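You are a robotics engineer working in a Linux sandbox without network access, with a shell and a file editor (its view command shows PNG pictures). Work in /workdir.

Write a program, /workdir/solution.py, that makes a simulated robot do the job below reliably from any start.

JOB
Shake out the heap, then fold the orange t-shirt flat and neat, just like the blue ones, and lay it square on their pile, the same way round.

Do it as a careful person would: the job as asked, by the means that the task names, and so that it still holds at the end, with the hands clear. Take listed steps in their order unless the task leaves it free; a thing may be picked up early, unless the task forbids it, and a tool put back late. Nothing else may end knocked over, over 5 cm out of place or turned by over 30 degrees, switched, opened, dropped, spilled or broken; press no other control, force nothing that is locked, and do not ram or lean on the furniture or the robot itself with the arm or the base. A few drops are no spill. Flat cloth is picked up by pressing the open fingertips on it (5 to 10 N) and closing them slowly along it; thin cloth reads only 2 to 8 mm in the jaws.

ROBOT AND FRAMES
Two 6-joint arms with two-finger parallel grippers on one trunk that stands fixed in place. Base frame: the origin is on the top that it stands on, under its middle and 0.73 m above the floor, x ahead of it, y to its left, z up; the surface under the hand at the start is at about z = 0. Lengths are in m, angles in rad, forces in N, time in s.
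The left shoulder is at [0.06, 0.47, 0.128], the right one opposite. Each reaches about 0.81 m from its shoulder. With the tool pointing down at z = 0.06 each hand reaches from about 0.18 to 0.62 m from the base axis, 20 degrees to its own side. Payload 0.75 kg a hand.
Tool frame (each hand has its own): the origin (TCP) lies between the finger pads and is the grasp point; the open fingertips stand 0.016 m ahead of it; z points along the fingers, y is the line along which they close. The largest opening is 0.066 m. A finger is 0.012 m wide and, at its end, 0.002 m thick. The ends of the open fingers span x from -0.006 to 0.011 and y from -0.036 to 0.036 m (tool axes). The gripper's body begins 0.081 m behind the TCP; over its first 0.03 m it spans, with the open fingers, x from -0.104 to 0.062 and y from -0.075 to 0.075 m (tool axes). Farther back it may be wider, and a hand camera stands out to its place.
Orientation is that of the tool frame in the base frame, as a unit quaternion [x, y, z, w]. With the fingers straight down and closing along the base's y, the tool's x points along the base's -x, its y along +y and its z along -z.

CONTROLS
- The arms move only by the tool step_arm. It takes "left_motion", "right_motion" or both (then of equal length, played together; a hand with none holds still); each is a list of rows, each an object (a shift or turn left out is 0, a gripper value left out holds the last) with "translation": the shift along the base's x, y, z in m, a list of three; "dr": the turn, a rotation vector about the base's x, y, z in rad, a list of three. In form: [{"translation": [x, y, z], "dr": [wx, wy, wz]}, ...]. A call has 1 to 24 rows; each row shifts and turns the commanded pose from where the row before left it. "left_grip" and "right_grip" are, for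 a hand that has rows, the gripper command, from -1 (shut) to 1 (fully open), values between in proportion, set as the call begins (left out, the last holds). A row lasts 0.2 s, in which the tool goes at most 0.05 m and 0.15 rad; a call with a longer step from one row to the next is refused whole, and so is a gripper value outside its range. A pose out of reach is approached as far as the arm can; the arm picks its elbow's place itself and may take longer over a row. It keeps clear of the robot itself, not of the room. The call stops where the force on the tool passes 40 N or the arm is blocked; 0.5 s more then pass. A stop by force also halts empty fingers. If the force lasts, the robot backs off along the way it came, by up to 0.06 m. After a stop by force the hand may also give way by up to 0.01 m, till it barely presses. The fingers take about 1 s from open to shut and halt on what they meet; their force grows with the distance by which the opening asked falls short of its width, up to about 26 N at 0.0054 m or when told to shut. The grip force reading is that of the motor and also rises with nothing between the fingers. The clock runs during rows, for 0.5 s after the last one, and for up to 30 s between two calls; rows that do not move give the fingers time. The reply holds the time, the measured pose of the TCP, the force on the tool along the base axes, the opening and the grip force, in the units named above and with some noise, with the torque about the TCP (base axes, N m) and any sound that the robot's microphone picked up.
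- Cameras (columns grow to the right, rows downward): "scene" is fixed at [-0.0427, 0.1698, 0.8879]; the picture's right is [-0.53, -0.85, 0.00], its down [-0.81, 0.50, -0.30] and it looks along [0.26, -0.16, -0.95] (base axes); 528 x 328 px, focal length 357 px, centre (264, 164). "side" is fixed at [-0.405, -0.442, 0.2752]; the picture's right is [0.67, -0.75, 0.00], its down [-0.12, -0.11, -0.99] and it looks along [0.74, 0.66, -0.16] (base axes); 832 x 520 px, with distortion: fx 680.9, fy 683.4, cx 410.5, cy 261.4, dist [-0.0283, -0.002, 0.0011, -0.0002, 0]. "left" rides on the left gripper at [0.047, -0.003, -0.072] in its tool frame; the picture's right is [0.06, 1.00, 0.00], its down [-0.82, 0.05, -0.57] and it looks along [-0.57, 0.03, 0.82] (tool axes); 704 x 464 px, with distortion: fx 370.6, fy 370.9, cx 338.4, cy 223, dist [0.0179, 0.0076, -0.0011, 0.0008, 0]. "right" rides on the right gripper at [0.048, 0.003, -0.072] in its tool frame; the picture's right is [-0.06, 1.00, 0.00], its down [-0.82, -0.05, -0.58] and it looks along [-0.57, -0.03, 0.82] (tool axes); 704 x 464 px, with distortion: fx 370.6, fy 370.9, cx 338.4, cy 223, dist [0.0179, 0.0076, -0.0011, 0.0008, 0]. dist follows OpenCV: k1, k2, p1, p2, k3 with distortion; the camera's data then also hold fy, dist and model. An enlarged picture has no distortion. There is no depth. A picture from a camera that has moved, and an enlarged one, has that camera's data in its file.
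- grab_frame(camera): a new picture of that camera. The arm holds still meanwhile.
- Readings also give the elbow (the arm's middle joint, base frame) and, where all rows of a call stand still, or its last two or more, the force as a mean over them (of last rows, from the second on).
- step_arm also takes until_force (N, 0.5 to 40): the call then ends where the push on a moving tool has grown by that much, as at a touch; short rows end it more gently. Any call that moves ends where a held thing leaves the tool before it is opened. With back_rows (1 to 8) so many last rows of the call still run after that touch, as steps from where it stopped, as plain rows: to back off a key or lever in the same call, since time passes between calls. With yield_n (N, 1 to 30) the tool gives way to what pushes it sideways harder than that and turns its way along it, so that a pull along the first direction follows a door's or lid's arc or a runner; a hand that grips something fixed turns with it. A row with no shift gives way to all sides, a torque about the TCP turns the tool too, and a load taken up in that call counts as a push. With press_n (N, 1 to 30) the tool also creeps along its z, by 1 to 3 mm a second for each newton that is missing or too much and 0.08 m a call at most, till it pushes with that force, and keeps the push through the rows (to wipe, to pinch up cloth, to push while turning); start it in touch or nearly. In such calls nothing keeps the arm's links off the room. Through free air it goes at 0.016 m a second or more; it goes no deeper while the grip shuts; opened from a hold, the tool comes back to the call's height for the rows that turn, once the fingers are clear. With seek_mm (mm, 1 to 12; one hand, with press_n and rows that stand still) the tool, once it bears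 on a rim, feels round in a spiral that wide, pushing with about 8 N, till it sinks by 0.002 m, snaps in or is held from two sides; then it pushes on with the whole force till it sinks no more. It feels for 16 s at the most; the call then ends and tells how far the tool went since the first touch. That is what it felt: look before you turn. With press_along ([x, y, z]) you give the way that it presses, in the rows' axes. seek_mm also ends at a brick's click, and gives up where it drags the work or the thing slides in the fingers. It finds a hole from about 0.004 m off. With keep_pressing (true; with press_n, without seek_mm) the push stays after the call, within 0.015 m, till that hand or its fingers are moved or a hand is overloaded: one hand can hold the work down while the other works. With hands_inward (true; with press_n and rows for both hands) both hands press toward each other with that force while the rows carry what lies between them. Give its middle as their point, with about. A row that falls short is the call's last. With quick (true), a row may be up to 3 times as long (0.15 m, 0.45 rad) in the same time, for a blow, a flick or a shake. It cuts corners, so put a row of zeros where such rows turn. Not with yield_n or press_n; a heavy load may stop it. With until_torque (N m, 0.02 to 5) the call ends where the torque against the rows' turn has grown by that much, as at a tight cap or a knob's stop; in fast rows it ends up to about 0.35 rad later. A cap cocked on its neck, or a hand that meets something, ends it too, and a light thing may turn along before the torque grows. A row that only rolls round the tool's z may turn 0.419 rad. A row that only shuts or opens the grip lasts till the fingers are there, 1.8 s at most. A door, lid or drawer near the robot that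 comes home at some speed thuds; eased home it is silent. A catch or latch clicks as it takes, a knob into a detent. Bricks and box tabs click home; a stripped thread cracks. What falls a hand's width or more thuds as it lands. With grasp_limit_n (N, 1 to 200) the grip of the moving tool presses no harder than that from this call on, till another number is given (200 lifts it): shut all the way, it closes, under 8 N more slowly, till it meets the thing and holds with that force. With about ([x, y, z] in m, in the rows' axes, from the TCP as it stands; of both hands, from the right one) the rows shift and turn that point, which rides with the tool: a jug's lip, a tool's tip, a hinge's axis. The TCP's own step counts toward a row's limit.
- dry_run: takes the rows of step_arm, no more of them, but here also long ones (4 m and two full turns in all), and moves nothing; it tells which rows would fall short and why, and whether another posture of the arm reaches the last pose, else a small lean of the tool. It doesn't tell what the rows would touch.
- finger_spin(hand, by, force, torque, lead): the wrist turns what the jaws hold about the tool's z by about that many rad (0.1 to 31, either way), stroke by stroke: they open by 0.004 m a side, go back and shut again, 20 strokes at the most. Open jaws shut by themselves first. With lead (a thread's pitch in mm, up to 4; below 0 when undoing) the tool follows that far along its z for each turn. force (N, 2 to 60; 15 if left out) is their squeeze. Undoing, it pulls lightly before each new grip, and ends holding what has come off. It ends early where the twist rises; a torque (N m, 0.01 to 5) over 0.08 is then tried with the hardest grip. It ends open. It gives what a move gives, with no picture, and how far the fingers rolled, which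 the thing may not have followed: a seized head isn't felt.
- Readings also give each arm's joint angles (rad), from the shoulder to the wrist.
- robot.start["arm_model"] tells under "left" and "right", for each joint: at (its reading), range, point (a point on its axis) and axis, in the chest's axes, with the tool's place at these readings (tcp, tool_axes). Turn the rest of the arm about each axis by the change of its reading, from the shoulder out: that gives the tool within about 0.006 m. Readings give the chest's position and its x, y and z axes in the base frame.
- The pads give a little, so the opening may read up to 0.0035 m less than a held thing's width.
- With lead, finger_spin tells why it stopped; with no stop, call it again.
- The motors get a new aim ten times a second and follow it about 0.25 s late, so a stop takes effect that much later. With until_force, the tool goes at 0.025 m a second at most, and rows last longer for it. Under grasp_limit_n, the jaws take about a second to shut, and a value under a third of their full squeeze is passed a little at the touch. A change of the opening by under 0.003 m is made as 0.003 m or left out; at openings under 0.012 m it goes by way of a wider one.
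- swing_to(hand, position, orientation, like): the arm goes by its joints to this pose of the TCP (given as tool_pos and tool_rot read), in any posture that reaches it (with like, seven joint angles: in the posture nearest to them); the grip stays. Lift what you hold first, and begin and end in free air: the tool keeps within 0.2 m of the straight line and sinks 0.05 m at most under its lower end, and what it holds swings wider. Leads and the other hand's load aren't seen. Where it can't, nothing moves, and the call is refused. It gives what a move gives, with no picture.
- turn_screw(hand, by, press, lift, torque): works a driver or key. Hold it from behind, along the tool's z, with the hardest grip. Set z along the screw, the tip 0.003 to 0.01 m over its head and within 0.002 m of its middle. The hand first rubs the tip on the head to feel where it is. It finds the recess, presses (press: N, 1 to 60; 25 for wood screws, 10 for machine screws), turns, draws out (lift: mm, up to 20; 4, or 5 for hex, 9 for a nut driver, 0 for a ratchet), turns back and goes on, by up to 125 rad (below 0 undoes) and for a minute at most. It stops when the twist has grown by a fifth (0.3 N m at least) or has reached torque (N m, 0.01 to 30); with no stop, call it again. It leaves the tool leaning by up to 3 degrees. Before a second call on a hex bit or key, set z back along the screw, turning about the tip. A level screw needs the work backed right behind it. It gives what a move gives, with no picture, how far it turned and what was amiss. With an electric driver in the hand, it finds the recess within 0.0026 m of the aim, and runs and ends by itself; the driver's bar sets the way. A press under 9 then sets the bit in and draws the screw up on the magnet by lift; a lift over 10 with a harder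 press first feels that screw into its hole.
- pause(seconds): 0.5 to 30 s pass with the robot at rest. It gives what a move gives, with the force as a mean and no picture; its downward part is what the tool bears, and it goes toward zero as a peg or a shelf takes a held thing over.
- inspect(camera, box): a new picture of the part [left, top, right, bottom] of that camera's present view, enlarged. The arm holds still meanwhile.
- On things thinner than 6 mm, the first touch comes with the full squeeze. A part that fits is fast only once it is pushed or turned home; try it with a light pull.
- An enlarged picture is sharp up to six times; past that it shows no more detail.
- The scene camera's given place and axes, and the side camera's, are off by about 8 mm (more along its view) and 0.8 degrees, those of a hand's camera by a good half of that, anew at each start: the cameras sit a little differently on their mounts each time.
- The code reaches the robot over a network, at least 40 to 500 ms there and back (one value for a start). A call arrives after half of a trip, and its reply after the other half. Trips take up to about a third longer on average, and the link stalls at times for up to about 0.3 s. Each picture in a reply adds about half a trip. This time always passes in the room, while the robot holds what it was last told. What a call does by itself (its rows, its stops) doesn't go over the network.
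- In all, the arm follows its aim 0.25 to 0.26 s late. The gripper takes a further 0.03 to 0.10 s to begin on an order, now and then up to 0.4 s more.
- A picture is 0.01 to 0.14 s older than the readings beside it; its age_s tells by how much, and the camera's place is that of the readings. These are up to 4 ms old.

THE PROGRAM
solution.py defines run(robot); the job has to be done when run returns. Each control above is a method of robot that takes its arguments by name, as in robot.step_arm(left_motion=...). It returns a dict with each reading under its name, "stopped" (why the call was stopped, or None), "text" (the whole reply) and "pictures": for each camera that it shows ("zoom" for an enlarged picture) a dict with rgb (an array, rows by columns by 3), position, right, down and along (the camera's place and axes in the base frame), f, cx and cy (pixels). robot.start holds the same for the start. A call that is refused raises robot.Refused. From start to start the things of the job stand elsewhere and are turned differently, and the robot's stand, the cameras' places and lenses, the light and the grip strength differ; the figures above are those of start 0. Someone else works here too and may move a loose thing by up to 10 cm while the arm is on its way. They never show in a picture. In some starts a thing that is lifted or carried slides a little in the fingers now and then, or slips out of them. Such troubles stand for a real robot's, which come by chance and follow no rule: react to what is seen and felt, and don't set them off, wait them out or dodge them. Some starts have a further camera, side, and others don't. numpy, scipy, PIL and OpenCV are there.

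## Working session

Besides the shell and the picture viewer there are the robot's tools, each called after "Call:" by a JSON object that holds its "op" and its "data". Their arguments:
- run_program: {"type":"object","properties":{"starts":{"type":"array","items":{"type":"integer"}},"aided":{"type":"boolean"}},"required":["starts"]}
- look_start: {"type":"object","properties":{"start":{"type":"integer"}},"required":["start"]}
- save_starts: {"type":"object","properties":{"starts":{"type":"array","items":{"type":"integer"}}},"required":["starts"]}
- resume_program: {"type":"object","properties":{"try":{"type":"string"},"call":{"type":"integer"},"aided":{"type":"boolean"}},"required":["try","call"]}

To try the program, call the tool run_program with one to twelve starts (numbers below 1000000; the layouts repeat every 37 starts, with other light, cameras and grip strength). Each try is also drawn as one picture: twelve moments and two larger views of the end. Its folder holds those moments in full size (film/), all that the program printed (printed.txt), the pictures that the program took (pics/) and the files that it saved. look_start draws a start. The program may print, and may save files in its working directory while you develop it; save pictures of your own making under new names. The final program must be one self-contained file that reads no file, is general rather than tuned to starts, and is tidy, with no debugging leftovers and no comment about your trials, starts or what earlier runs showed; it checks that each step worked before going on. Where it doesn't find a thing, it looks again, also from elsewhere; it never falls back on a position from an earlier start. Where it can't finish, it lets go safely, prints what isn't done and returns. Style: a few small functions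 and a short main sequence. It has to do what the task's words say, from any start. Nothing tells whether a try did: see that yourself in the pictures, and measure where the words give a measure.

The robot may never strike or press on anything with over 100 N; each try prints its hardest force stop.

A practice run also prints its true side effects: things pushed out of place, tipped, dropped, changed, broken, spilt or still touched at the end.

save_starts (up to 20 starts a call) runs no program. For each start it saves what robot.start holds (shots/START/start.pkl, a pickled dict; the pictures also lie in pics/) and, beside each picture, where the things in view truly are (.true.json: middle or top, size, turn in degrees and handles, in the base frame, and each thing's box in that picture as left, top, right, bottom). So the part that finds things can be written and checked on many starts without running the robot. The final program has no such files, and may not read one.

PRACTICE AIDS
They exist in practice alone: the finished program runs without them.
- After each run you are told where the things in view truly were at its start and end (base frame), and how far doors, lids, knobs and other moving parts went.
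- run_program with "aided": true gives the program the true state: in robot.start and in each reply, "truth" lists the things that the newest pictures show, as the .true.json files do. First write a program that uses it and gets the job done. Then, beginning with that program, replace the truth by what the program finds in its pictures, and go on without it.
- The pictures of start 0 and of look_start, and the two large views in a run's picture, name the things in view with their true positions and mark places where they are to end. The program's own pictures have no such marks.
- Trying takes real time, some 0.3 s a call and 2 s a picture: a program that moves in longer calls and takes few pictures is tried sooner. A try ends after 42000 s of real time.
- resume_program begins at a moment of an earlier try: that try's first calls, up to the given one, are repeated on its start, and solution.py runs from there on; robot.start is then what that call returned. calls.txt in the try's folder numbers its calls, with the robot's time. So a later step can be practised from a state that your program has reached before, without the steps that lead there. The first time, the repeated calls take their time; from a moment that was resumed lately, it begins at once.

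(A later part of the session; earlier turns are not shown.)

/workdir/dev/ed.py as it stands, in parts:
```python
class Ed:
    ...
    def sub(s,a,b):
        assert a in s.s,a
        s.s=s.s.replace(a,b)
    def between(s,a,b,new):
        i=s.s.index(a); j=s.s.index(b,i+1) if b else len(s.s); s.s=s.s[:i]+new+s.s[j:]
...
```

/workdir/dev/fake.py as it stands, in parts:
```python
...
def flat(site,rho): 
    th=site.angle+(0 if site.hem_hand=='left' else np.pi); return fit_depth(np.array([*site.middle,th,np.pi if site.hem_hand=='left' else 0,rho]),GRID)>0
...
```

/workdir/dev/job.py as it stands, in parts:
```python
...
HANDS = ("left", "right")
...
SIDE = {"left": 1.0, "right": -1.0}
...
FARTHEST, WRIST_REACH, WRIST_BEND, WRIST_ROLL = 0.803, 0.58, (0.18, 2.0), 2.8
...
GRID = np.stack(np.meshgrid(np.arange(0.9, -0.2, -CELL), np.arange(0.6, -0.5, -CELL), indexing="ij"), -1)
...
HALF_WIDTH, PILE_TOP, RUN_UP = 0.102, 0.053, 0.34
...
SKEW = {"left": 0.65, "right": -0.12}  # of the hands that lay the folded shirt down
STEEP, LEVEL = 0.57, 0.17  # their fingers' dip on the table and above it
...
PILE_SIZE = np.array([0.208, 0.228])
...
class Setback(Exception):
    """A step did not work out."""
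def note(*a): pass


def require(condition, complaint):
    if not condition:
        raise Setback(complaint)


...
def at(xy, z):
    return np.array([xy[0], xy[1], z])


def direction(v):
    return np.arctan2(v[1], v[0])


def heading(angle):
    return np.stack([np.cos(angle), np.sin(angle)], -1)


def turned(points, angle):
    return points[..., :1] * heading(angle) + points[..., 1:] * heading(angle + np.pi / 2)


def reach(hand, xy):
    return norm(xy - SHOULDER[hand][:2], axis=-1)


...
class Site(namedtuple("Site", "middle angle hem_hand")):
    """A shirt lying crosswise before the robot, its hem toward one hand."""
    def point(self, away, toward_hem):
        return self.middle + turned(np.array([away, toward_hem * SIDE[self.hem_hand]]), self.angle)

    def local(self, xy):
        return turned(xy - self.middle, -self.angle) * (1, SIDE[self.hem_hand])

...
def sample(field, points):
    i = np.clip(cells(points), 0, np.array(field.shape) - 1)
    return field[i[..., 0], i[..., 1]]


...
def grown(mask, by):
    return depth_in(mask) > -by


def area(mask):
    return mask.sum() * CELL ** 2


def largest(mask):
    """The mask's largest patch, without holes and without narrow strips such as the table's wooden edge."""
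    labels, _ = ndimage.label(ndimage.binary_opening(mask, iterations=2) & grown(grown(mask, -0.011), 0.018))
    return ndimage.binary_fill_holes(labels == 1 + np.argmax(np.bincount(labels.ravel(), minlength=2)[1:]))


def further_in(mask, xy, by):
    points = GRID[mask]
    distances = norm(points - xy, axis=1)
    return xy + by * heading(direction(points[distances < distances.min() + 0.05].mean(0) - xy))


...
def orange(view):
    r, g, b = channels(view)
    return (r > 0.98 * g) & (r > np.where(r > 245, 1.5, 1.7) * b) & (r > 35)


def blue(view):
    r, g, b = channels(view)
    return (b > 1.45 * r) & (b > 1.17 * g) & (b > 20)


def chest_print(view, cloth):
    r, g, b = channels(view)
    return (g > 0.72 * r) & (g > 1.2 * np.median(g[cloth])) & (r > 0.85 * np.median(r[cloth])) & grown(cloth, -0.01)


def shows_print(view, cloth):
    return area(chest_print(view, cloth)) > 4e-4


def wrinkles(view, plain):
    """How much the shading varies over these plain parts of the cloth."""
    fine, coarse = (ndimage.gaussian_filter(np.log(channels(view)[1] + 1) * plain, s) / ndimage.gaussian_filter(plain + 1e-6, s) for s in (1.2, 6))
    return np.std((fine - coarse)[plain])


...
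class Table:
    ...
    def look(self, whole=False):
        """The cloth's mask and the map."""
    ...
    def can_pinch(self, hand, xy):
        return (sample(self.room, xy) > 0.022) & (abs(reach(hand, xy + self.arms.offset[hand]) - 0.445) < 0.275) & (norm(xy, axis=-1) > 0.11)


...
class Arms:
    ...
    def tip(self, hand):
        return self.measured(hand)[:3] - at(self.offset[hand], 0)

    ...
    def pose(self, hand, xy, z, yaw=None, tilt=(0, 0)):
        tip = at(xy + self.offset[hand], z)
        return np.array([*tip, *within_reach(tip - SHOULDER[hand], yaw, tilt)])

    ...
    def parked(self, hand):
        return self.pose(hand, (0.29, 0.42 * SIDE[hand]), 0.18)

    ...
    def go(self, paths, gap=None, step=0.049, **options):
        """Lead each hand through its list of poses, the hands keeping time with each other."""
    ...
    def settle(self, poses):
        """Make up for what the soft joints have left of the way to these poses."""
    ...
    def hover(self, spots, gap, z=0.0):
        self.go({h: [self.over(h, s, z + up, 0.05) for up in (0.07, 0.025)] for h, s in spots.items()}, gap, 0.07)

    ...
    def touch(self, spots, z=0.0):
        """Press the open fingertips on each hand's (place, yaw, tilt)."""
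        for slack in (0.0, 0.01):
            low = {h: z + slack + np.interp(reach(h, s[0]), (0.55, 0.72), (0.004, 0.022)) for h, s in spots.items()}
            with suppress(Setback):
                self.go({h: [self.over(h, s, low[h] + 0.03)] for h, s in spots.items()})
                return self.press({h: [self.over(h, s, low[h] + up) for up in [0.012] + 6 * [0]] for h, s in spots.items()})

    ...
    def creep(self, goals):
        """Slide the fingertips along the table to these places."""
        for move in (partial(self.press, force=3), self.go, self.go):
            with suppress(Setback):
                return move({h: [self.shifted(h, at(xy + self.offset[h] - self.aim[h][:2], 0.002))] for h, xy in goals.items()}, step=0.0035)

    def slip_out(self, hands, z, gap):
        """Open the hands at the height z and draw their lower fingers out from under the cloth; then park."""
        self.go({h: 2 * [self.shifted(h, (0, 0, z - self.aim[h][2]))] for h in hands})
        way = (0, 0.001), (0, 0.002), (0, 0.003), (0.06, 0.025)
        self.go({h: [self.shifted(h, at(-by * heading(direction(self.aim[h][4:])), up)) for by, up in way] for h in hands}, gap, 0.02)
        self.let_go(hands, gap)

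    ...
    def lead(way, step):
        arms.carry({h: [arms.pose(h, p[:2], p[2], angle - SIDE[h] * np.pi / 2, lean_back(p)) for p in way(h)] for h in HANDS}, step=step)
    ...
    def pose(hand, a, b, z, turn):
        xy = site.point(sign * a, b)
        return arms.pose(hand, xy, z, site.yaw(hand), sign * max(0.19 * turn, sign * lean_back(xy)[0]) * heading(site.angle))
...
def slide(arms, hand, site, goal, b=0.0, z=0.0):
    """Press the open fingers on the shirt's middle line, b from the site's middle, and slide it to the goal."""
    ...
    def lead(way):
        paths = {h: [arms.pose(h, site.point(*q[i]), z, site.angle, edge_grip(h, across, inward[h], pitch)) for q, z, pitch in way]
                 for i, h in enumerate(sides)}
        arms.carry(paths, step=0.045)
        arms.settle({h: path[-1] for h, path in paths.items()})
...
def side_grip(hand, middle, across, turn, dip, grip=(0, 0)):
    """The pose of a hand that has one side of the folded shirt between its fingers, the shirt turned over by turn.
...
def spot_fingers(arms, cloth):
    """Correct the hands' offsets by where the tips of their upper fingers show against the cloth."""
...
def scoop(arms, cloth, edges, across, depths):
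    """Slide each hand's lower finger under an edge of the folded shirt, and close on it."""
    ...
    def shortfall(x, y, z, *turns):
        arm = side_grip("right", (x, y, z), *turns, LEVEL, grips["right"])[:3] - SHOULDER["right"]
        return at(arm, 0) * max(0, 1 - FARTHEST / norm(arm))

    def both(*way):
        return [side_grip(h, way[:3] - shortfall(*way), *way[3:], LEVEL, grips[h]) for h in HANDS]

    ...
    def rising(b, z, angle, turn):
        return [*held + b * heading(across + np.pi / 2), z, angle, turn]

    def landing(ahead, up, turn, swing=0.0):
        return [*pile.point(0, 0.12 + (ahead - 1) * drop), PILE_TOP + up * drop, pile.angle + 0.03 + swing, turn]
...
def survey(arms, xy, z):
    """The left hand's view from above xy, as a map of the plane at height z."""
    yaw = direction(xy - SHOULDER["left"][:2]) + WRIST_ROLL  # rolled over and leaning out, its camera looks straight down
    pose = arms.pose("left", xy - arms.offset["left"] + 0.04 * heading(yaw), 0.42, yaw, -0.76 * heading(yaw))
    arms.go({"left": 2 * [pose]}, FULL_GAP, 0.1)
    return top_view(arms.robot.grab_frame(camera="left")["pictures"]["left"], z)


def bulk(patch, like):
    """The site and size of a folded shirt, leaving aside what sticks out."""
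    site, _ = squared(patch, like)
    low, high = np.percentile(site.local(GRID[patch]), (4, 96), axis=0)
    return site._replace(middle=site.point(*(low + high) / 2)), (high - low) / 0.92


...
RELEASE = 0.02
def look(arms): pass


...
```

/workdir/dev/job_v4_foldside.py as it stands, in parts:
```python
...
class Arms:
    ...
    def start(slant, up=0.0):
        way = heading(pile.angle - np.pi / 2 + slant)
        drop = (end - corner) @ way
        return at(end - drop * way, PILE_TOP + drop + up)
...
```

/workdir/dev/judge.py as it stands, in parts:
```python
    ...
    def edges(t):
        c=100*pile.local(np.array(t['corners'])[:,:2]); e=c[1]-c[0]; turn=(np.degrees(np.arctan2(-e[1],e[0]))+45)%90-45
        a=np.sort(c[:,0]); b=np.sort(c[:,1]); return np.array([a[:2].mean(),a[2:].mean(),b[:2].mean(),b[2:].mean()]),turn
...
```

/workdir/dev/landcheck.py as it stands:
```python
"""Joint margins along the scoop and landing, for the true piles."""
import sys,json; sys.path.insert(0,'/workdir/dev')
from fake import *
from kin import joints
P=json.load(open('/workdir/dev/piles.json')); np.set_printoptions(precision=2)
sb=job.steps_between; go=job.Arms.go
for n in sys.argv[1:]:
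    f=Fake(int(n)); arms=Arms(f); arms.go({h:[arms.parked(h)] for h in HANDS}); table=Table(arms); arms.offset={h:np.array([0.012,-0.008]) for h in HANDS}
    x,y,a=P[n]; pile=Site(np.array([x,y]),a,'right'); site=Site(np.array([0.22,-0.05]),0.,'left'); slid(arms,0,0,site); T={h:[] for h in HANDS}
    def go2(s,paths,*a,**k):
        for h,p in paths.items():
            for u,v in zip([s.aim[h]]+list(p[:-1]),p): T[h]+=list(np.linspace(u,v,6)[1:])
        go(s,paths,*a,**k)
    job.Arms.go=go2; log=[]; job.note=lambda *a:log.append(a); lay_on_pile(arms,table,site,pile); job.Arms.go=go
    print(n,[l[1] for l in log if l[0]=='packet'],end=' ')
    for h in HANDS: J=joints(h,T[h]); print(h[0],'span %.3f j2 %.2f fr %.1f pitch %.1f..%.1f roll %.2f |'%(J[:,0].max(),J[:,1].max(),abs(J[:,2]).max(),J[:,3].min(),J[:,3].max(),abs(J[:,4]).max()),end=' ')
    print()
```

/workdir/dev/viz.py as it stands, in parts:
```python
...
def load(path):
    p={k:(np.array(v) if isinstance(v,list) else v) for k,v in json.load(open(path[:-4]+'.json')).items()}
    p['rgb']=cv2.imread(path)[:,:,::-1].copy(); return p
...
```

```bash
cd /workdir && cat dev/ed.py && PYTHONPATH=dev python3 - <<'E'
from ed import Ed
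with Ed() as e:
    e.sub('''FARTHEST, WRIST_REACH, WRIST_BEND, WRIST_ROLL = 0.803, 0.58, (0.18, 2.0), 2.8
''','''FARTHEST, WRIST_REACH, WRIST_BEND, WRIST_ROLL = 0.803, 0.58, (0.18, 2.0), 2.8
PAST_POLE = 0.075  # the least x of a hand that reaches across, for its forearm to clear the camera's pole
''')
    e.sub('''        return (sample(self.room, xy) > 0.022) & (abs(reach(hand, xy + self.arms.offset[hand]) - 0.445) < 0.275) & (norm(xy, axis=-1) > 0.11)
''','''        own = xy + self.arms.offset[hand]
        clear = (norm(own, axis=-1) > 0.115) & ((SIDE[hand] * own[..., 1] > 0) | (own[..., 0] > PAST_POLE + 0.01))
        return clear & (sample(self.room, xy) > 0.022) & (abs(reach(hand, own) - 0.445) < 0.275)
''')
    e.sub('''        tip = at(xy + self.offset[hand], z)
        return np.array''','''        tip = at(xy + self.offset[hand], z)
        if SIDE[hand] * tip[1] < 0:
            tip[0] = max(tip[0], PAST_POLE)
        return np.array''')
    e.sub('''    points = GRID[cloth]
    points = points[table.can_pinch(hand, points)]
    require(len(points), "the shirt is out of reach")
    return further_in(cloth, points[norm(points - origin, axis=1).argmax()], 0.016)
''','''    cloth = cloth & table.can_pinch(hand, GRID)
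    require(cloth.any(), "the shirt is out of reach")
    return further_in(cloth, GRID[cloth][norm(GRID[cloth] - origin, axis=1).argmax()], 0.016)
''')
    e.sub('''    Held by the shoulder it is laid flatter than by the sleeve."""
    for _ in range(3):''','''    Held by the shoulder it is laid flatter than by the sleeve."""
    for _ in range(2):''')
    e.sub('taken = turns < 6 and','taken = turns < 5 and')
    e.sub('def slip_out(self, hands, z, gap):','def slip_out(self, hands, z, gap=0.027):')
    e.sub('(0, 0.003), (0.06, 0.025)','(0, 0.003), (0.075, 0.028)')
    e.sub('''def slide(arms, hand, site, goal, b=0.0, z=0.0):
    """Press the open fingers on the shirt's middle line, b from the site's middle, and slide it to the goal."""
    turn, xy = goal.angle - site.angle, site.point(0, b)''','''def slide(arms, hand, site, goal, spot=(0, 0), z=0.0):
    """Press the open fingers on the shirt, at this spot of its site, and slide it to the goal."""
    turn, xy = goal.angle - site.angle, site.point(*spot)''')
    e.sub('goal.point(0, b), height','goal.point(*spot), height')
    e.sub('''- arms.offset[near], 0.0, far)
    slide(arms, near, site, goal, -0.13)''','''- arms.offset[near], 0.04, far)
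    slide(arms, near, site, goal, (0, -0.13))''')
    e.between('def scoop(','def take_shoulders','''def scoop(arms, cloth, edges, across, depths):
    """Slide each hand's lower finger, the way it points, under an edge of the folded shirt, and close on it."""
    def place(h, depth):
        return edges[h] + turned(np.array([-SIDE[h] * depth, (max(depth, 0.018) - depths[h]) * np.tan(SKEW[h])]), across)
    poses = {h: side_grip(h, at(edges[h], 0.02), across, 0, STEEP) for h in HANDS}
    spots = {h: (place(h, -0.012), pose[3], pose[4:]) for h, pose in poses.items()}
    arms.hover(spots, 0.05, 0.021)
    arms.touch(spots, 0.021)
    for depth in (0.018, 0.033):
        arms.creep({h: place(h, depth) for h in HANDS})
        spot_fingers(arms, cloth)
    arms.creep({h: place(h, depths[h]) for h in HANDS})
    look(arms)
    arms.go({h: 5 * [arms.aim[h]] for h in HANDS}, 0)


''')
    e.sub('''    def both(*way):
        return [side_grip(h, way[:3] - shortfall(*way), *way[3:], LEVEL, grips[h]) for h in HANDS]
''','''    def both(x, y, z, angle, turn):
        middle = (x, y, z) - shortfall(x, y, z, angle, turn)
        return [side_grip(h, middle, angle, min(turn, most), LEVEL, grips[h]) for h, most in zip(HANDS, (np.pi, np.inf))]
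''')
    e.sub('pile.angle + 0.03 + swing','pile.angle - 0.02 + swing')
    e.sub('''    arms.settle(lead(np.linspace(rising(0, 0.1 + drop, 1.45, 1.7), landing(1.1, 1.2, 1.9), 5)[1:]))
''','''    lead(np.linspace(rising(0, 0.1 + drop, 1.45, 1.7), landing(0.9, 1.25, 1.9), 5)[1:])
    look(arms)
    lead([landing(0.9, 1.25, turn) for turn in (2.6, 3.3, 3.95)])  # this tips a drooping collar back off the chest
    look(arms)
    arms.settle(lead([landing(0.9, 1.25, 3.3), landing(1, 1.25, 2.6), landing(1.1, 1.2, 2)]))
    look(arms)
''')
    e.sub('landing(1.08, 0.95, 2), ','landing(1.08, 0.95, 2.05), ')
    e.sub('PILE_TOP + 0.058, RELEASE)\n        pose','PILE_TOP + 0.058)\n        pose')
    e.sub('PILE_TOP + 0.058, RELEASE)','PILE_TOP + 0.058)')
    e.sub('RELEASE = 0.02\n\n\n','')
    e.between('def square_up(','def look(arms)','''def is_neat(view, cloth, site, size):
    """Whether the shirt is a smooth rectangle as large as the blue ones, its print in the middle and its collar flat."""
    sun, by_collar = chest_print(view, cloth), norm(GRID - site.point(0, -0.11), axis=2) < 0.08
    sticks_out, off_middle = np.max(abs(site.local(GRID[cloth])) - size / 2), norm(site.local(GRID[sun].mean(0)) - (0, 0.072))
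    chest = wrinkles(view, grown(cloth, -0.016) & ~grown(sun, 0.008) & ~by_collar)
    shoulders = wrinkles(view, grown(cloth, -0.022) & (site.local(GRID)[..., 1] < -0.03))
    note("neat out %.3f fill %.2f wr %.3f col %.3f mid %.3f" % (sticks_out, area(cloth) / size.prod(), chest, shoulders, off_middle))
    square = sticks_out < 0.016 and area(cloth) > 0.9 * size.prod() and all(abs(size - PILE_SIZE) < 0.02)
    return square and chest < 0.038 and shoulders < 0.052 and off_middle < 0.017


def square_up(arms, seen, pile, misses):
    """Make sure from above that the shirt lies neatly on the pile, sliding it if need be; its first miss is added to misses."""
    for slides in range(3):
        view = survey(arms, seen.middle, PILE_TOP + 0.015)
        arms.go({"left": [arms.parked("left")]}, step=0.1)
        cloth = grown(grown(largest(orange(view)), 0.06), -0.06)  # with the print, which may show pale
        require(area(cloth) > 0.03 and shows_print(view, cloth), "the shirt does not lie face up on the pile")
        site, size = bulk(cloth, seen)
        shift, turn = site.middle - seen.middle, site.angle - seen.angle
        off_edges = max(abs(seen.local(site.middle)) + abs(size - PILE_SIZE) / 2) + 0.05 * abs(turn)
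        note("result", seen.local(site.middle).round(3), round(turn, 3), size.round(3), "edge %.3f blue %.4f" % (off_edges, area(largest(blue(view)))))
        look(arms)
        if not slides:
            misses.append(np.clip([*shift, turn], (-0.02, -0.02, -0.1), (0.02, 0.02, 0.1)))
        require(is_neat(view, cloth, site, size), "the shirt on the pile is not neat")
        if off_edges < 0.02 + 0.0015 * slides and area(largest(blue(view))) < 0.009:
            return
        if slides < 2:
            beyond = 0.017 * heading(direction(shift))  # the arm and the layers both give
            leading = (0.05, 0.02) * heading(direction(site.local(seen.middle)))  # pulled, the cloth does not ruck up
            slide(arms, "left", Site(pile.middle + shift, pile.angle + turn, "right"), Site(pile.middle - beyond, pile.angle, "right"), leading, PILE_TOP + 0.006)
    raise Setback("the shirt is not square on the pile")


''')
E
sed -n '/^def scoop/,/^def take_sh/p' dev/job.py | tail -5; grep -n "def look(arms)\|def take_shoulders" dev/job.py; cat dev/fake.py | head -80; cat dev/kin.py
```

```text
class Ed:
    def __init__(s,p='/workdir/dev/job.py'): s.p=p; s.s=open(p).read()
    def sub(s,a,b):
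        assert a in s.s,a
        s.s=s.s.replace(a,b)
    def between(s,a,b,new):
        i=s.s.index(a); j=s.s.index(b,i+1) if b else len(s.s); s.s=s.s[:i]+new+s.s[j:]
    def __enter__(s): return s
    def __exit__(s,t,*a):
        if t is None: open(s.p,'w').write(s.s)
    look(arms)
    arms.go({h: 5 * [arms.aim[h]] for h in HANDS}, 0)


def take_shoulders(arms, table, site):
934:def take_shoulders(arms, table, site):
1117:def look(arms): pass
"""Kinematic stand-in with a scripted cloth, only to catch coding errors before a slow run."""
import glob, pickle, json, sys, os, numpy as np, cv2, time
sys.path.insert(0,'/workdir/dev')
from scipy.spatial.transform import Rotation as R
import job, viz
from job import *
def ik(h,p,r):
    w=np.array(p)-r.apply([0,0,0.2])-SHOULDER[h]; b=np.arctan2(w[1],w[0]); d=norm(w)
    f=np.arctan2(np.hypot(*w[:2]),w[2])+np.arccos(min(1,d/0.606)); z=(R.from_euler('ZY',[b,f]).inv()*r).apply([0,0,1])
    return d,np.arccos(z[2]),np.arctan2(z[1],z[0]),np.hypot(*w[:2])
class Fake:
    front=False
    class Refused(Exception): pass
    def __init__(s,n):
        s.start=pickle.load(open(f'/workdir/shots/{n}/start.pkl','rb')); s.s=dict(s.start); s.s['text']=''; s.warn=[]; s.trace={h:[] for h in HANDS}
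        k=sorted(glob.glob(f'/workdir/keep/*_start{n}/002_scene.png')); v=top_view(viz.load(k[0]) if k else s.start['pictures']['scene']); s.cloth=largest(orange(v)&(GRID[...,0]>-0.03))
        s.bg=cv2.inpaint(v,grown(s.cloth,0.03).astype('u1'),5,cv2.INPAINT_NS); s.bg[~grown(v.any(2),-0.004)]=110; s.v=v
    def step_arm(s,**k):
        assert s.s['time_s']<400
        s.s=dict(s.s); m=3 if k.get('quick') else 1; ns=set()
        for h in HANDS:
            rows=k.get(h+'_motion')
            if rows is None: assert h+'_grip' not in k; continue
            assert 1<=len(rows)<=24; ns.add(len(rows)); json.dumps(k)
            for r in rows:
                d,w=np.array(r.get('translation',[0,0,0])),np.array(r.get('dr',[0,0,0.]))
                assert norm(d)<=0.05*m and norm(w)<=0.15*m,(d,w)
                p=s.s[h+'_tool_pos']=(s.s[h+'_tool_pos']+d).round(5).tolist(); rot=R.from_rotvec(w)*R.from_quat(s.s[h+'_tool_rot']); s.s[h+'_tool_rot']=rot.as_quat().tolist()
                dd,pitch,roll,rad=ik(h,p,rot); s.trace[h].append(p); s.roll(h,p,rot)
                if not(0.15<dd<0.602 and pitch<2.15 and (abs(roll)<2.2 and pitch>0.15 or abs(np.sin(roll))*pitch<0.03) and rad>0.04): s.warn.append((s.s['time_s'],h[0],np.round([dd,pitch,roll,rad],2).tolist(),np.round(p,2).tolist()))
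            if h+'_grip' in k:
                assert -1<=k[h+'_grip']<=1; s.s[h+'_finger_gap']=max(0.005,(k[h+'_grip']+1)*0.033); s.s[h+'_gripper_force']=26 if k[h+'_grip']==-1 else 0
        assert len(ns)==1; s.s['time_s']=round(s.s['time_s']+0.75+0.2*ns.pop(),1); return s.s
    def roll(s,h,p,r):
        w=np.array(p)-r.apply([0,0,0.2])-SHOULDER[h]; b=np.arctan2(w[1],w[0])
        f=np.arctan2(np.hypot(*w[:2]),w[2])+np.arccos(min(1,norm(w)/0.606)); a,pitch,c=(R.from_euler('ZY',[b,f]).inv()*r).as_euler('ZYZ')
        if pitch<0.1 or abs(a)>2.5: c+=a
        q=np.unwrap([s.s[h+'_joint angles'][6],-SIDE[h]*c])[1]; s.s[h+'_joint angles']=[-SIDE[h]*b,0,0,0,0,0,q]
        if abs(q)>2.97: s.warn.append((s.s['time_s'],h[0],'ROLL',round(q,2)))
    def grab_frame(s,camera):
        p=dict(s.start['pictures'][camera])
        if camera in HANDS:
            r=R.from_quat(s.s[camera+'_tool_rot'])*R.from_quat(s.start[camera+'_tool_rot']).inv()
            p['position']=s.s[camera+'_tool_pos']+r.apply(p['position']-s.start[camera+'_tool_pos'])
            for a in('right','down','along'): p[a]=r.apply(p[a])
        H,W=p['rgb'].shape[:2]; u,v=np.meshgrid(np.arange(W)+.5,np.arange(H)+.5)
        d=((u-p['cx'])/p['f'])[...,None]*p['right']+((v-p['cy'])/p['f'])[...,None]*p['down']+p['along']
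        P=(p['position']+d*((0.005-p['position'][2])/np.minimum(d[...,2:],-1e-3)))[...,:2]-((0.012,-0.008) if camera in HANDS else 0)
        t=s.bg.copy(); t[s.cloth]=(200,100,50); t[(norm(GRID-(0.2,0),axis=2)<0.03)&s.front]=(210,190,60); c=((GRID[0,0]-P)/CELL).astype('f4')
        p['rgb']=cv2.remap(t,c[...,1],c[...,0],cv2.INTER_LINEAR,borderMode=cv2.BORDER_REPLICATE); return {'pictures':{camera:p}}
def F(arms): return arms.robot.__dict__.get("r",arms.robot)
def after(name,fn):
    f=getattr(job,name)
    def w(*a,**k): r=f(*a,**k); fn(*a,**k); return r
    setattr(job,name,w)
def flat(site,rho): 
    th=site.angle+(0 if site.hem_hand=='left' else np.pi); return fit_depth(np.array([*site.middle,th,np.pi if site.hem_hand=='left' else 0,rho]),GRID)>0
def trailed(arms,table,h,length): F(arms).cloth=norm((GRID-(table.lane,-0.08))/(0.07,0.43*length),axis=2)<1
def laid(arms,ends,far,angle,k=0):
    fr=sys._getframe(2)
    if fr.f_code.co_name in("lay_sideways","lay2"): F(arms).cloth=flat(fr.f_locals['site'],0.3); F(arms).front=not F(arms).front; return
    H,S=np.array([0.158,0.218]),np.array([-0.25,-0.12]); hh=HANDS[F(arms).variant]; a,b=arms.tip(hh)[:2],arms.tip(OTHER[hh])[:2]
    if hh=='right': H,S=H*(-1,1),S*(-1,1)
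    th=direction(b-a)-direction(S-H); n=heading(direction(S-H)+np.pi/2); n*=np.sign(n[1])
    F(arms).cloth=fit_depth(np.array([*(a-turned(H,th)),th,direction(n),n@H]),GRID)>0; F(arms).D=F(arms).cloth
def folded(arms,table,site,holds,sign,w=0): F(arms).cloth=flat(site,0.1)&((GRID-site.middle)@heading(site.angle)<(0.1 if sign>0 else 1)); F(arms).site=site
def slid(arms,hand,site,goal,b=0,z=0):
    q=goal.local(GRID); F(arms).cloth=(abs(q[...,0])<0.1)&(abs(q[...,1])<(0.235 if b else 0.122))
after('slide',slid); after('trail',trailed); after('shake_and_lay',laid); after('fold_side',folded)
job.square_up=lambda a,s,p,m:(survey(a,s.middle,0.07),a.go({'left':[a.parked('left')]},step=0.1),job.slide(a,'left',p._replace(angle=p.angle+0.1),p,z=0.06))
if __name__=='__main__':
    ims=[];L=[]
    for i,n in enumerate(sys.argv[1:]):
        log=[]; job.note=lambda *a:(log.append(' '.join(map(str,a))),open('/tmp/fake.log','w').write('\n'.join(log)))
        f=Fake(int(n.rstrip('lr'))); f.site=Site(np.zeros(2),0,'left'); f.variant=int(n[-1]=='r'); t=time.time(); job.run(f)
        print(n,'t',f.s['time_s'],'cpu',round(time.time()-t),[l for l in log if l.startswith(('SETBACK','site '+HANDS[f.variant]))],len(f.warn),list({w[0]:w for w in f.warn}.values())[:4])
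        open('/tmp/fake.log','w').write('\n'.join(log))
        o=f.v[:,:,::-1].copy()
        for m,c in((f.D,(255,0,255)),(flat(f.site,0.3),(0,255,0))): o[m&~ndimage.binary_erosion(m,iterations=2)]=c
        for h,c in zip(HANDS,((255,255,0),(0,255,255))): cv2.polylines(o,[cells(np.array(f.trace[h])[:,:2])[:,::-1].copy()],False,c,1)
"""Exact joint angles along a list of fingertip poses."""
import sys; sys.path.insert(0,'/workdir/dev')
from job import *
R=Rotation
def joints(h,poses):
    out=[];prev=None
    for p in poses:
        r=tilted(p[4:])*R.from_rotvec([0,0,p[3]])*R.from_quat([0,1,0,0]); w=p[:3]-r.apply([0,0,0.216])-SHOULDER[h]; d=norm(w); b=np.arctan2(w[1],w[0]); m=np.arctan2(np.hypot(*w[:2]),w[2])
        up=m-np.arccos(np.clip((d*d+0.3058**2-0.09)/(2*d*0.3058),-1,1)); f=m+np.arccos(np.clip((d*d+0.09-0.3058**2)/(2*d*0.3),-1,1))
        a,pitch,c=(R.from_euler('ZY',[b,f]).inv()*r).as_euler('ZYZ'); s=[np.array([a,pitch,c]),np.array([a-np.pi*np.sign(a),-pitch,c-np.pi*np.sign(c)])]
        if prev is not None:
            s=[np.unwrap([prev,k],axis=0)[1] for k in s]; s.sort(key=lambda k:norm(k-prev))
        elif abs(a)>2.2: s=s[::-1]
        prev=s[0]; out.append([d,up-0.196,*prev[:2],-SIDE[h]*prev[2]])
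    return np.array(out)  # span, joint 2, forearm roll, pitch, roll
```

```bash
cd /workdir && PYTHONPATH=dev python3 - <<'E'
from ed import Ed
with Ed() as e:
    e.sub('(max(depth, 0.018) - depths[h]) * np.tan','(max(depth, 0.018) - 0.046) * np.tan')
E
timeout 250 python3 -u dev/fake.py 22l 0r; timeout 300 python3 dev/landcheck.py 0 2 3 5 7 9 17 22 34
```

```text
Done: the orange shirt lies folded on the pile.
22l t 231.7 cpu 5 ['site left [ 0.212  0.023 -0.   ] 0.0', 'site left [ 0.206 -0.004  0.191] 0.8'] 0 []
Done: the orange shirt lies folded on the pile.
0r t 226.0 cpu 5 ['site right [ 0.206 -0.006 -0.342] 12.2'] 0 []
0 [array([ 0.18, -0.16])] l span 0.580 j2 0.76 fr 1.8 pitch 0.7..1.6 roll 2.85 | r span 0.562 j2 0.73 fr 1.8 pitch 0.3..1.5 roll 3.25 | 
2 [array([ 0.23, -0.03])] l span 0.580 j2 1.08 fr 1.7 pitch 0.8..1.9 roll 2.64 | r span 0.597 j2 1.14 fr 1.8 pitch 0.2..1.5 roll 2.37 | 
3 [array([ 0.23, -0.03])] l span 0.580 j2 0.99 fr 1.7 pitch 0.8..2.0 roll 2.64 | r span 0.598 j2 1.14 fr 1.8 pitch 0.1..1.5 roll 2.37 | 
5 [array([ 0.23, -0.03])] l span 0.580 j2 1.09 fr 1.7 pitch 0.8..1.9 roll 2.64 | r span 0.597 j2 1.14 fr 1.8 pitch 0.1..1.7 roll 2.56 | 
7 [array([ 0.23, -0.04])] l span 0.581 j2 0.89 fr 1.7 pitch 0.8..2.0 roll 2.66 | r span 0.598 j2 1.14 fr 1.8 pitch 0.1..1.5 roll 2.38 | 
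9 [array([ 0.18, -0.17])] l span 0.580 j2 0.73 fr 1.8 pitch 0.7..1.6 roll 2.89 | r span 0.495 j2 0.51 fr 1.8 pitch 0.2..1.5 roll 3.55 | 
17 [array([ 0.19, -0.14])] l span 0.580 j2 0.79 fr 1.8 pitch 0.7..1.8 roll 2.79 | r span 0.552 j2 0.80 fr 1.8 pitch 0.2..1.5 roll 3.03 | 
22 [array([ 0.23, -0.04])] l span 0.580 j2 0.99 fr 1.7 pitch 0.8..2.0 roll 2.66 | r span 0.598 j2 1.14 fr 1.8 pitch 0.1..1.5 roll 2.37 | 
34 [array([ 0.23, -0.03])] l span 0.580 j2 1.09 fr 1.8 pitch 0.8..1.8 roll 2.64 | r span 0.598 j2 1.14 fr 1.8 pitch 0.1..1.7 roll 2.56 | 
```

```bash
cd /workdir && PYTHONPATH=dev python3 - <<'E'
from ed import Ed
with Ed() as e:
    e.sub('''    lead([landing(0.9, 1.25, turn) for turn in (2.6, 3.3, 3.95)])  # this tips a drooping collar back off the chest
    look(arms)
    arms.settle(lead([landing(0.9, 1.25, 3.3), landing(1, 1.25, 2.6), landing(1.1, 1.2, 2)]))
''','''    beyond = min(3.95, 1.95 + WRIST_ROLL + arms.now["right_joint angles"][-1])
    lead([landing(0.9, 1.25, 2.6), landing(0.9, 1.25, beyond)])  # this tips a drooping collar back off the chest
    look(arms)
    arms.settle(lead([landing(1, 1.25, 2.6), landing(1.1, 1.2, 2)]))
''')
E
timeout 250 python3 -u dev/fake.py 9l 5r; python3 - <<'E'
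import pickle,glob,json,numpy as np
P=json.load(open('/workdir/dev/piles.json'))
for n in range(37):
    s=pickle.load(open(f'/workdir/shots/{n}/start.pkl','rb')); p=s['pictures'].get('side')
    print(n,np.round(P[str(n)],2),None if p is None else np.round(p['position'],2))
E
```

```text
Done: the orange shirt lies folded on the pile.
9l t 221.8 cpu 5 ['site left [ 0.175 -0.06  -0.196] 0.6', 'site left [ 0.204 -0.008  0.227] 8.5'] 1 [(190.6, 'r', 'ROLL', np.float64(-3.01))]
Done: the orange shirt lies folded on the pile.
5r t 287.4 cpu 7 ['site right [ 0.209  0.004 -0.176] 0.7'] 0 []
0 [0.49 0.16 1.08] [-0.4  -0.44  0.28]
1 [0.48 0.17 0.82] [-0.32 -0.54  0.39]
2 [0.55 0.26 0.49] [-0.11 -0.52  0.41]
3 [0.56 0.26 0.79] [0.96 0.2  0.38]
4 [0.51 0.18 0.91] [-0.42 -0.41  0.41]
5 [0.56 0.25 0.59] [0.99 0.05 0.32]
6 [0.56 0.23 0.75] [0.93 0.16 0.47]
7 [0.55 0.25 0.86] [-0.18 -0.51  0.37]
8 [0.56 0.24 0.8 ] [-0.09  0.73  0.45]
9 [0.42 0.11 0.98] [0.93 0.01 0.35]
10 [0.57 0.25 0.38] [-0.26 -0.48  0.29]
11 [0.56 0.24 0.66] [0.49 0.71 0.33]
12 [0.5  0.17 0.65] [ 0.89 -0.01  0.46]
13 [0.56 0.26 0.86] [-0.22 -0.45  0.43]
14 [0.56 0.24 0.75] [-0.21 -0.51  0.28]
15 [0.56 0.24 0.98] [0.94 0.38 0.41]
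16 [0.55 0.24 0.93] [-0.22 -0.5   0.31]
17 [0.5  0.18 0.93] [-0.38 -0.92  0.54]
18 [0.55 0.25 0.82] [0.84 0.43 0.35]
19 [0.51 0.18 1.05] [-0.18 -0.6   0.4 ]
20 [0.57 0.24 0.61] [-0.25 -0.47  0.31]
21 [0.56 0.25 0.52] [-0.3   1.07  0.37]
22 [0.55 0.25 0.77] [0.95 0.3  0.4 ]
23 [0.57 0.24 0.94] [0.92 0.27 0.47]
24 [0.49 0.19 0.7 ] [-0.2  -0.66  0.36]
25 [0.5  0.18 0.84] [ 0.93 -0.09  0.29]
26 [0.55 0.23 1.05] [-0.15 -0.54  0.34]
27 [0.55 0.24 0.82] [-0.12 -0.53  0.36]
28 [0.56 0.24 0.73] [0.96 0.07 0.38]
29 [0.57 0.23 0.75] [-0.18 -0.49  0.4 ]
30 [0.5  0.17 0.58] [-0.04  0.76  0.37]
31 [0.42 0.11 0.72] [ 1.11 -0.25  0.5 ]
32 [0.56 0.24 0.7 ] [-0.16 -0.49  0.43]
33 [0.56 0.25 0.91] [0.92 0.07 0.36]
34 [0.57 0.24 0.68] [0.9  0.22 0.38]
35 [0.57 0.24 0.87] [0.86 0.13 0.41]
36 [0.57 0.25 0.82] [-0.17 -0.47  0.45]
```

```bash
cd /workdir && sed -i 's/min(3.95, 1.95 + WRIST_ROLL/min(3.95, 1.85 + WRIST_ROLL/' dev/job.py && cp dev/job.py dev/job_v19_047.py && dev/build 6800 && python3 -c "import ast;ast.parse(open('solution.py').read())"
```

```text
(no output)
```

Call:
{"op": "run_program", "data": {"starts": [188,190,191,194,197,200,203,207,210,216,219,220], "aided": true}}

```text
start 188: the program ran to its end; ended at 509 s after 304 calls; force stops 0; side effects: none; picture: runs/047_start188/film.png
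truly, at the start (base frame, m): orange t-shirt middle [0.208, -0.038, 0.036], its own corners (two of the hem, then the upper outer ends) [[0.257, -0.096, 0.002], [0.188, -0.05, 0.002], [0.271, 0.049, 0.001], [0.192, -0.134, 0.001]], the middle of its top edge [0.184, 0.07, 0.001], 17% lying open; folded blue t-shirt middle [0.555, 0.255, 0.043], turned 45.0 degrees; folded blue t-shirt middle [0.555, 0.267, 0.022], turned 43.0 degrees; guest laundry board middle [0.561, 0.256, 0.007], turned 44.0 degrees; airer winch crank middle [-0.084, 0.197, 0.426], turned to 0.0 degrees (shut 0.0, open 1440.0)
truly, at the end (base frame, m): orange t-shirt middle [0.552, 0.25, 0.067], its own corners (two of the hem, then the upper outer ends) [[0.484, 0.319, 0.055], [0.514, 0.379, 0.054], [0.511, 0.236, 0.062], [0.512, 0.207, 0.074]], the middle of its top edge [0.465, 0.325, 0.062], 26% lying open; folded blue t-shirt middle [0.555, 0.255, 0.043], turned 45.0 degrees; folded blue t-shirt middle [0.554, 0.267, 0.022], turned 43.0 degrees; guest laundry board middle [0.561, 0.256, 0.007], turned 44.0 degrees
truly, parts that move: airer winch crank turns from 0 (shut) to 1440 (open) degrees: 0 at the start, 0 to 0 on the way, 0 at the end

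start 190: the program ran to its end; ended at 404 s after 206 calls; force stops 0; side effects: none; picture: runs/047_start190/film.png
truly, at the start (base frame, m): orange t-shirt middle [0.23, -0.033, 0.036], its own corners (two of the hem, then the upper outer ends) [[0.182, 0.025, 0.002], [0.25, -0.021, 0.002], [0.167, -0.12, 0.001], [0.247, 0.064, 0.001]], the middle of its top edge [0.254, -0.141, 0.001], 18% lying open; folded blue t-shirt middle [0.555, 0.254, 0.043], turned 34.0 degrees; folded blue t-shirt middle [0.56, 0.27, 0.022], turned 32.0 degrees; guest laundry board middle [0.561, 0.254, 0.007], turned 33.0 degrees
truly, at the end (base frame, m): orange t-shirt middle [0.236, -0.002, 0.004], its own corners (two of the hem, then the upper outer ends) [[0.316, -0.292, 0.009], [0.003, -0.174, 0.004], [0.191, 0.167, 0.014], [0.52, 0.038, 0.006]], the middle of its top edge [0.288, 0.208, 0.002], 91% lying open; folded blue t-shirt middle [0.555, 0.254, 0.043], turned 34.0 degrees; folded blue t-shirt middle [0.56, 0.27, 0.022], turned 32.0 degrees; guest laundry board middle [0.561, 0.254, 0.007], turned 33.0 degrees
truly, parts that move: airer winch crank turns from 0 (shut) to 1440 (open) degrees: 0 at the start, 0 to 0 on the way, 0 at the end
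Setback: the shirt is not folded to the size of the others

start 191: the program ran to its end; ended at 369 s after 210 calls; force stops 0; side effects: none; picture: runs/047_start191/film.png
truly, at the start (base frame, m): orange t-shirt middle [0.215, -0.026, 0.036], its own corners (two of the hem, then the upper outer ends) [[0.132, -0.009, 0.004], [0.213, 0.061, 0.001], [0.27, -0.013, 0.009], [0.229, -0.051, 0.001]], the middle of its top edge [0.261, -0.056, 0.015], 15% lying open; folded blue t-shirt middle [0.557, 0.228, 0.043], turned 43.0 degrees; folded blue t-shirt middle [0.558, 0.242, 0.022], turned 40.0 degrees; guest laundry board middle [0.563, 0.229, 0.007], turned 42.0 degrees
truly, at the end (base frame, m): orange t-shirt middle [0.603, 0.204, 0.075], its own corners (two of the hem, then the upper outer ends) [[0.591, 0.135, 0.088], [0.566, 0.305, 0.055], [0.593, 0.209, 0.069], [0.541, 0.178, 0.054]], the middle of its top edge [0.531, 0.3, 0.059], 26% lying open; folded blue t-shirt middle [0.557, 0.228, 0.043], turned 43.0 degrees; folded blue t-shirt middle [0.558, 0.242, 0.022], turned 40.0 degrees; guest laundry board middle [0.563, 0.229, 0.007], turned 42.0 degrees
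truly, parts that move: airer winch crank turns from 0 (shut) to 1440 (open) degrees: 0 at the start, 0 to 0 on the way, 0 at the end

start 194: the program ran to its end; ended at 477 s after 243 calls; force stops 0; side effects: none; picture: runs/047_start194/film.png
truly, at the start (base frame, m): orange t-shirt middle [0.067, -0.179, 0.036], its own corners (two of the hem, then the upper outer ends) [[0.115, -0.238, 0.002], [0.047, -0.191, 0.002], [0.13, -0.093, 0.001], [0.05, -0.276, 0.001]], the middle of its top edge [0.043, -0.071, 0.001], 17% lying open; folded blue t-shirt middle [0.425, 0.111, 0.043], turned 56.0 degrees; folded blue t-shirt middle [0.415, 0.119, 0.022], turned 53.0 degrees; guest laundry board middle [0.431, 0.113, 0.007], turned 55.0 degrees
truly, at the end (base frame, m): orange t-shirt middle [0.428, 0.113, 0.063], its own corners (two of the hem, then the upper outer ends) [[0.31, 0.105, 0.055], [0.374, 0.242, 0.045], [0.384, 0.09, 0.058], [0.463, 0.114, 0.068]], the middle of its top edge [0.349, 0.183, 0.056], 25% lying open; folded blue t-shirt middle [0.422, 0.127, 0.022], turned 51.0 degrees; guest laundry board middle [0.431, 0.113, 0.007], turned 55.0 degrees; folded blue t-shirt middle [0.409, 0.068, 0.043], turned 53.0 degrees
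truly, parts that move: airer winch crank turns from 0 (shut) to 1440 (open) degrees: 0 at the start, 0 to 0 on the way, 0 at the end
Done: the orange shirt lies folded on the pile.

start 197: the program ran to its end; ended at 439 s after 254 calls; force stops 0; side effects: none; picture: runs/047_start197/film.png
truly, at the start (base frame, m): orange t-shirt middle [0.144, -0.097, 0.036], its own corners (two of the hem, then the upper outer ends) [[0.061, -0.08, 0.004], [0.142, -0.009, 0.001], [0.199, -0.084, 0.009], [0.158, -0.121, 0.001]], the middle of its top edge [0.191, -0.126, 0.015], 15% lying open; folded blue t-shirt middle [0.503, 0.169, 0.043], turned 37.0 degrees; folded blue t-shirt middle [0.508, 0.186, 0.022], turned 35.0 degrees; guest laundry board middle [0.509, 0.17, 0.007], turned 36.0 degrees
truly, at the end (base frame, m): orange t-shirt middle [0.507, 0.163, 0.07], its own corners (two of the hem, then the upper outer ends) [[0.416, 0.203, 0.055], [0.492, 0.267, 0.055], [0.452, 0.172, 0.068], [0.447, 0.158, 0.076]], the middle of its top edge [0.436, 0.258, 0.056], 26% lying open; folded blue t-shirt middle [0.504, 0.17, 0.043], turned 37.0 degrees; folded blue t-shirt middle [0.508, 0.186, 0.022], turned 35.0 degrees; guest laundry board middle [0.509, 0.17, 0.007], turned 36.0 degrees
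truly, parts that move: airer winch crank turns from 0 (shut) to 1440 (open) degrees: 0 at the start, 0 to 0 on the way, 0 at the end

start 200: the program ran to its end; ended at 267 s after 166 calls; force stops 0; side effects: none; picture: runs/047_start200/film.png
truly, at the start (base frame, m): orange t-shirt middle [0.23, -0.033, 0.036], its own corners (two of the hem, then the upper outer ends) [[0.182, 0.025, 0.002], [0.25, -0.021, 0.002], [0.167, -0.12, 0.001], [0.247, 0.064, 0.001]], the middle of its top edge [0.254, -0.141, 0.001], 18% lying open; folded blue t-shirt middle [0.564, 0.241, 0.043], turned 56.0 degrees; folded blue t-shirt middle [0.553, 0.25, 0.022], turned 54.0 degrees; guest laundry board middle [0.569, 0.244, 0.007], turned 55.0 degrees
truly, at the end (base frame, m): orange t-shirt middle [0.572, 0.238, 0.07], its own corners (two of the hem, then the upper outer ends) [[0.468, 0.243, 0.06], [0.523, 0.349, 0.055], [0.539, 0.229, 0.06], [0.546, 0.221, 0.069]], the middle of its top edge [0.497, 0.324, 0.057], 27% lying open; folded blue t-shirt middle [0.564, 0.241, 0.043], turned 56.0 degrees; folded blue t-shirt middle [0.553, 0.25, 0.022], turned 54.0 degrees; guest laundry board middle [0.569, 0.244, 0.007], turned 55.0 degrees
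truly, parts that move: airer winch crank turns from 0 (shut) to 1440 (open) degrees: 0 at the start, 0 to 0 on the way, 0 at the end
Done: the orange shirt lies folded on the pile.

start 203: the program ran to its end; ended at 274 s after 169 calls; force stops 0; side effects: none; picture: runs/047_start203/film.png
truly, at the start (base frame, m): orange t-shirt middle [0.23, -0.033, 0.036], its own corners (two of the hem, then the upper outer ends) [[0.182, 0.025, 0.002], [0.25, -0.021, 0.002], [0.167, -0.12, 0.001], [0.247, 0.064, 0.001]], the middle of its top edge [0.254, -0.141, 0.001], 18% lying open; folded blue t-shirt middle [0.552, 0.254, 0.043], turned 47.0 degrees; folded blue t-shirt middle [0.55, 0.265, 0.022], turned 44.0 degrees; guest laundry board middle [0.558, 0.256, 0.007], turned 46.0 degrees
truly, at the end (base frame, m): orange t-shirt middle [0.592, 0.244, 0.073], its own corners (two of the hem, then the upper outer ends) [[0.641, 0.167, 0.089], [0.561, 0.375, 0.061], [0.604, 0.251, 0.055], [0.518, 0.195, 0.054]], the middle of its top edge [0.5, 0.358, 0.057], 31% lying open; folded blue t-shirt middle [0.552, 0.254, 0.043], turned 47.0 degrees; folded blue t-shirt middle [0.55, 0.265, 0.022], turned 44.0 degrees; guest laundry board middle [0.558, 0.256, 0.007], turned 46.0 degrees
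truly, parts that move: airer winch crank turns from 0 (shut) to 1440 (open) degrees: 0 at the start, 0 to 0 on the way, 0 at the end

start 207: the program ran to its end; ended at 527 s after 296 calls; force stops 0; side effects: none; picture: runs/047_start207/film.png
truly, at the start (base frame, m): orange t-shirt middle [0.224, -0.044, 0.036], its own corners (two of the hem, then the upper outer ends) [[0.306, -0.062, 0.004], [0.225, -0.132, 0.001], [0.169, -0.058, 0.009], [0.21, -0.02, 0.001]], the middle of its top edge [0.177, -0.015, 0.015], 15% lying open; folded blue t-shirt middle [0.549, 0.246, 0.043], turned 44.0 degrees; folded blue t-shirt middle [0.549, 0.259, 0.022], turned 41.0 degrees; guest laundry board middle [0.555, 0.247, 0.007], turned 42.0 degrees
truly, at the end (base frame, m): orange t-shirt middle [0.553, 0.235, 0.068], its own corners (two of the hem, then the upper outer ends) [[0.47, 0.248, 0.071], [0.512, 0.324, 0.055], [0.479, 0.225, 0.069], [0.561, 0.203, 0.059]], the middle of its top edge [0.492, 0.324, 0.055], 27% lying open; folded blue t-shirt middle [0.548, 0.246, 0.043], turned 44.0 degrees; folded blue t-shirt middle [0.549, 0.259, 0.022], turned 41.0 degrees; guest laundry board middle [0.555, 0.247, 0.007], turned 42.0 degrees
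truly, parts that move: airer winch crank turns from 0 (shut) to 1440 (open) degrees: 0 at the start, 0 to 0 on the way, 0 at the end

start 210: the program ran to its end; ended at 471 s after 235 calls; force stops 0; side effects: none; picture: runs/047_start210/film.png
truly, at the start (base frame, m): orange t-shirt middle [0.138, -0.108, 0.036], its own corners (two of the hem, then the upper outer ends) [[0.186, -0.167, 0.002], [0.117, -0.121, 0.002], [0.201, -0.022, 0.001], [0.121, -0.205, 0.001]], the middle of its top edge [0.114, -0.001, 0.001], 17% lying open; folded blue t-shirt middle [0.504, 0.178, 0.043], turned 48.0 degrees; folded blue t-shirt middle [0.5, 0.19, 0.022], turned 46.0 degrees; guest laundry board middle [0.51, 0.18, 0.007], turned 47.0 degrees
truly, at the end (base frame, m): orange t-shirt middle [0.503, 0.184, 0.07], its own corners (two of the hem, then the upper outer ends) [[0.419, 0.241, 0.061], [0.458, 0.269, 0.056], [0.473, 0.164, 0.073], [0.433, 0.159, 0.081]], the middle of its top edge [0.423, 0.265, 0.056], 26% lying open; folded blue t-shirt middle [0.504, 0.179, 0.043], turned 48.0 degrees; folded blue t-shirt middle [0.5, 0.19, 0.022], turned 46.0 degrees; guest laundry board middle [0.51, 0.18, 0.007], turned 47.0 degrees
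truly, parts that move: airer winch crank turns from 0 (shut) to 1440 (open) degrees: 0 at the start, 0 to 0 on the way, 0 at the end
Setback: stopped in row 3 (left hand): the held thing left the tool; the commanded pose is now the measured one
Done: the orange shirt lies folded on the pile.

start 216: the program ran to its end; ended at 517 s after 304 calls; force stops 3, the hardest at 50 N; side effects: none; picture: runs/047_start216/film.png
truly, at the start (base frame, m): orange t-shirt middle [0.067, -0.179, 0.036], its own corners (two of the hem, then the upper outer ends) [[0.115, -0.238, 0.002], [0.047, -0.191, 0.002], [0.13, -0.093, 0.001], [0.05, -0.276, 0.001]], the middle of its top edge [0.043, -0.071, 0.001], 17% lying open; folded blue t-shirt middle [0.422, 0.11, 0.043], turned 41.0 degrees; folded blue t-shirt middle [0.424, 0.125, 0.022], turned 38.0 degrees; guest laundry board middle [0.427, 0.111, 0.007], turned 40.0 degrees
truly, at the end (base frame, m): orange t-shirt middle [0.44, 0.119, 0.068], its own corners (two of the hem, then the upper outer ends) [[0.338, 0.187, 0.055], [0.443, 0.226, 0.071], [0.48, 0.183, 0.069], [0.389, 0.156, 0.065]], the middle of its top edge [0.434, 0.24, 0.081], 25% lying open; folded blue t-shirt middle [0.457, 0.133, 0.043], turned 33.0 degrees; folded blue t-shirt middle [0.421, 0.13, 0.022], turned 32.0 degrees; guest laundry board middle [0.427, 0.111, 0.007], turned 40.0 degrees
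truly, parts that move: airer winch crank turns from 0 (shut) to 1440 (open) degrees: 0 at the start, 0 to 0 on the way, 0 at the end
Done: the orange shirt lies folded on the pile.

start 219: the program ran to its end; ended at 435 s after 253 calls; force stops 2, the hardest at 49 N; side effects: none; picture: runs/047_start219/film.png
truly, at the start (base frame, m): orange t-shirt middle [0.23, -0.033, 0.036], its own corners (two of the hem, then the upper outer ends) [[0.182, 0.025, 0.002], [0.25, -0.021, 0.002], [0.167, -0.12, 0.001], [0.247, 0.064, 0.001]], the middle of its top edge [0.254, -0.141, 0.001], 18% lying open; folded blue t-shirt middle [0.575, 0.244, 0.043], turned 39.0 degrees; folded blue t-shirt middle [0.578, 0.26, 0.022], turned 37.0 degrees; guest laundry board middle [0.581, 0.245, 0.007], turned 38.0 degrees
truly, at the end (base frame, m): orange t-shirt middle [0.228, 0.106, 0.033], its own corners (two of the hem, then the upper outer ends) [[0.278, 0.193, 0.007], [0.199, 0.146, 0.064], [0.202, 0.144, 0.024], [0.191, 0.083, 0.042]], the middle of its top edge [0.162, 0.151, 0.058], 17% lying open; folded blue t-shirt middle [0.575, 0.244, 0.043], turned 39.0 degrees; folded blue t-shirt middle [0.578, 0.26, 0.022], turned 37.0 degrees; guest laundry board middle [0.581, 0.245, 0.007], turned 38.0 degrees
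truly, parts that move: airer winch crank turns from 0 (shut) to 1440 (open) degrees: 0 at the start, 0 to 0 on the way, 0 at the end
Setback: an arm fell short of its aim
Setback: stopped in row 6 (right hand): the force on the tool passed its limit at 40 N (the readings are from after the stop); the commanded pose is now the measured one

start 220: the program ran to its end; ended at 401 s after 185 calls; force stops 0; side effects: none; picture: runs/047_start220/film.png
truly, at the start (base frame, m): orange t-shirt middle [0.208, -0.038, 0.036], its own corners (two of the hem, then the upper outer ends) [[0.257, -0.096, 0.002], [0.188, -0.05, 0.002], [0.271, 0.049, 0.001], [0.192, -0.134, 0.001]], the middle of its top edge [0.184, 0.07, 0.001], 17% lying open; folded blue t-shirt middle [0.57, 0.242, 0.043], turned 50.0 degrees; folded blue t-shirt middle [0.563, 0.255, 0.022], turned 47.0 degrees; guest laundry board middle [0.576, 0.244, 0.007], turned 49.0 degrees
truly, at the end (base frame, m): orange t-shirt middle [0.194, 0.022, 0.005], its own corners (two of the hem, then the upper outer ends) [[0.091, 0.282, 0.002], [0.242, 0.107, 0.01], [0.11, -0.22, 0.033], [0.43, 0.121, 0.005]], the middle of its top edge [0.312, -0.135, 0.003], 70% lying open; folded blue t-shirt middle [0.57, 0.242, 0.043], turned 50.0 degrees; folded blue t-shirt middle [0.563, 0.255, 0.022], turned 47.0 degrees; guest laundry board middle [0.576, 0.244, 0.007], turned 49.0 degrees
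truly, parts that move: airer winch crank turns from 0 (shut) to 1440 (open) degrees: 0 at the start, 0 to 0 on the way, 0 at the end
```

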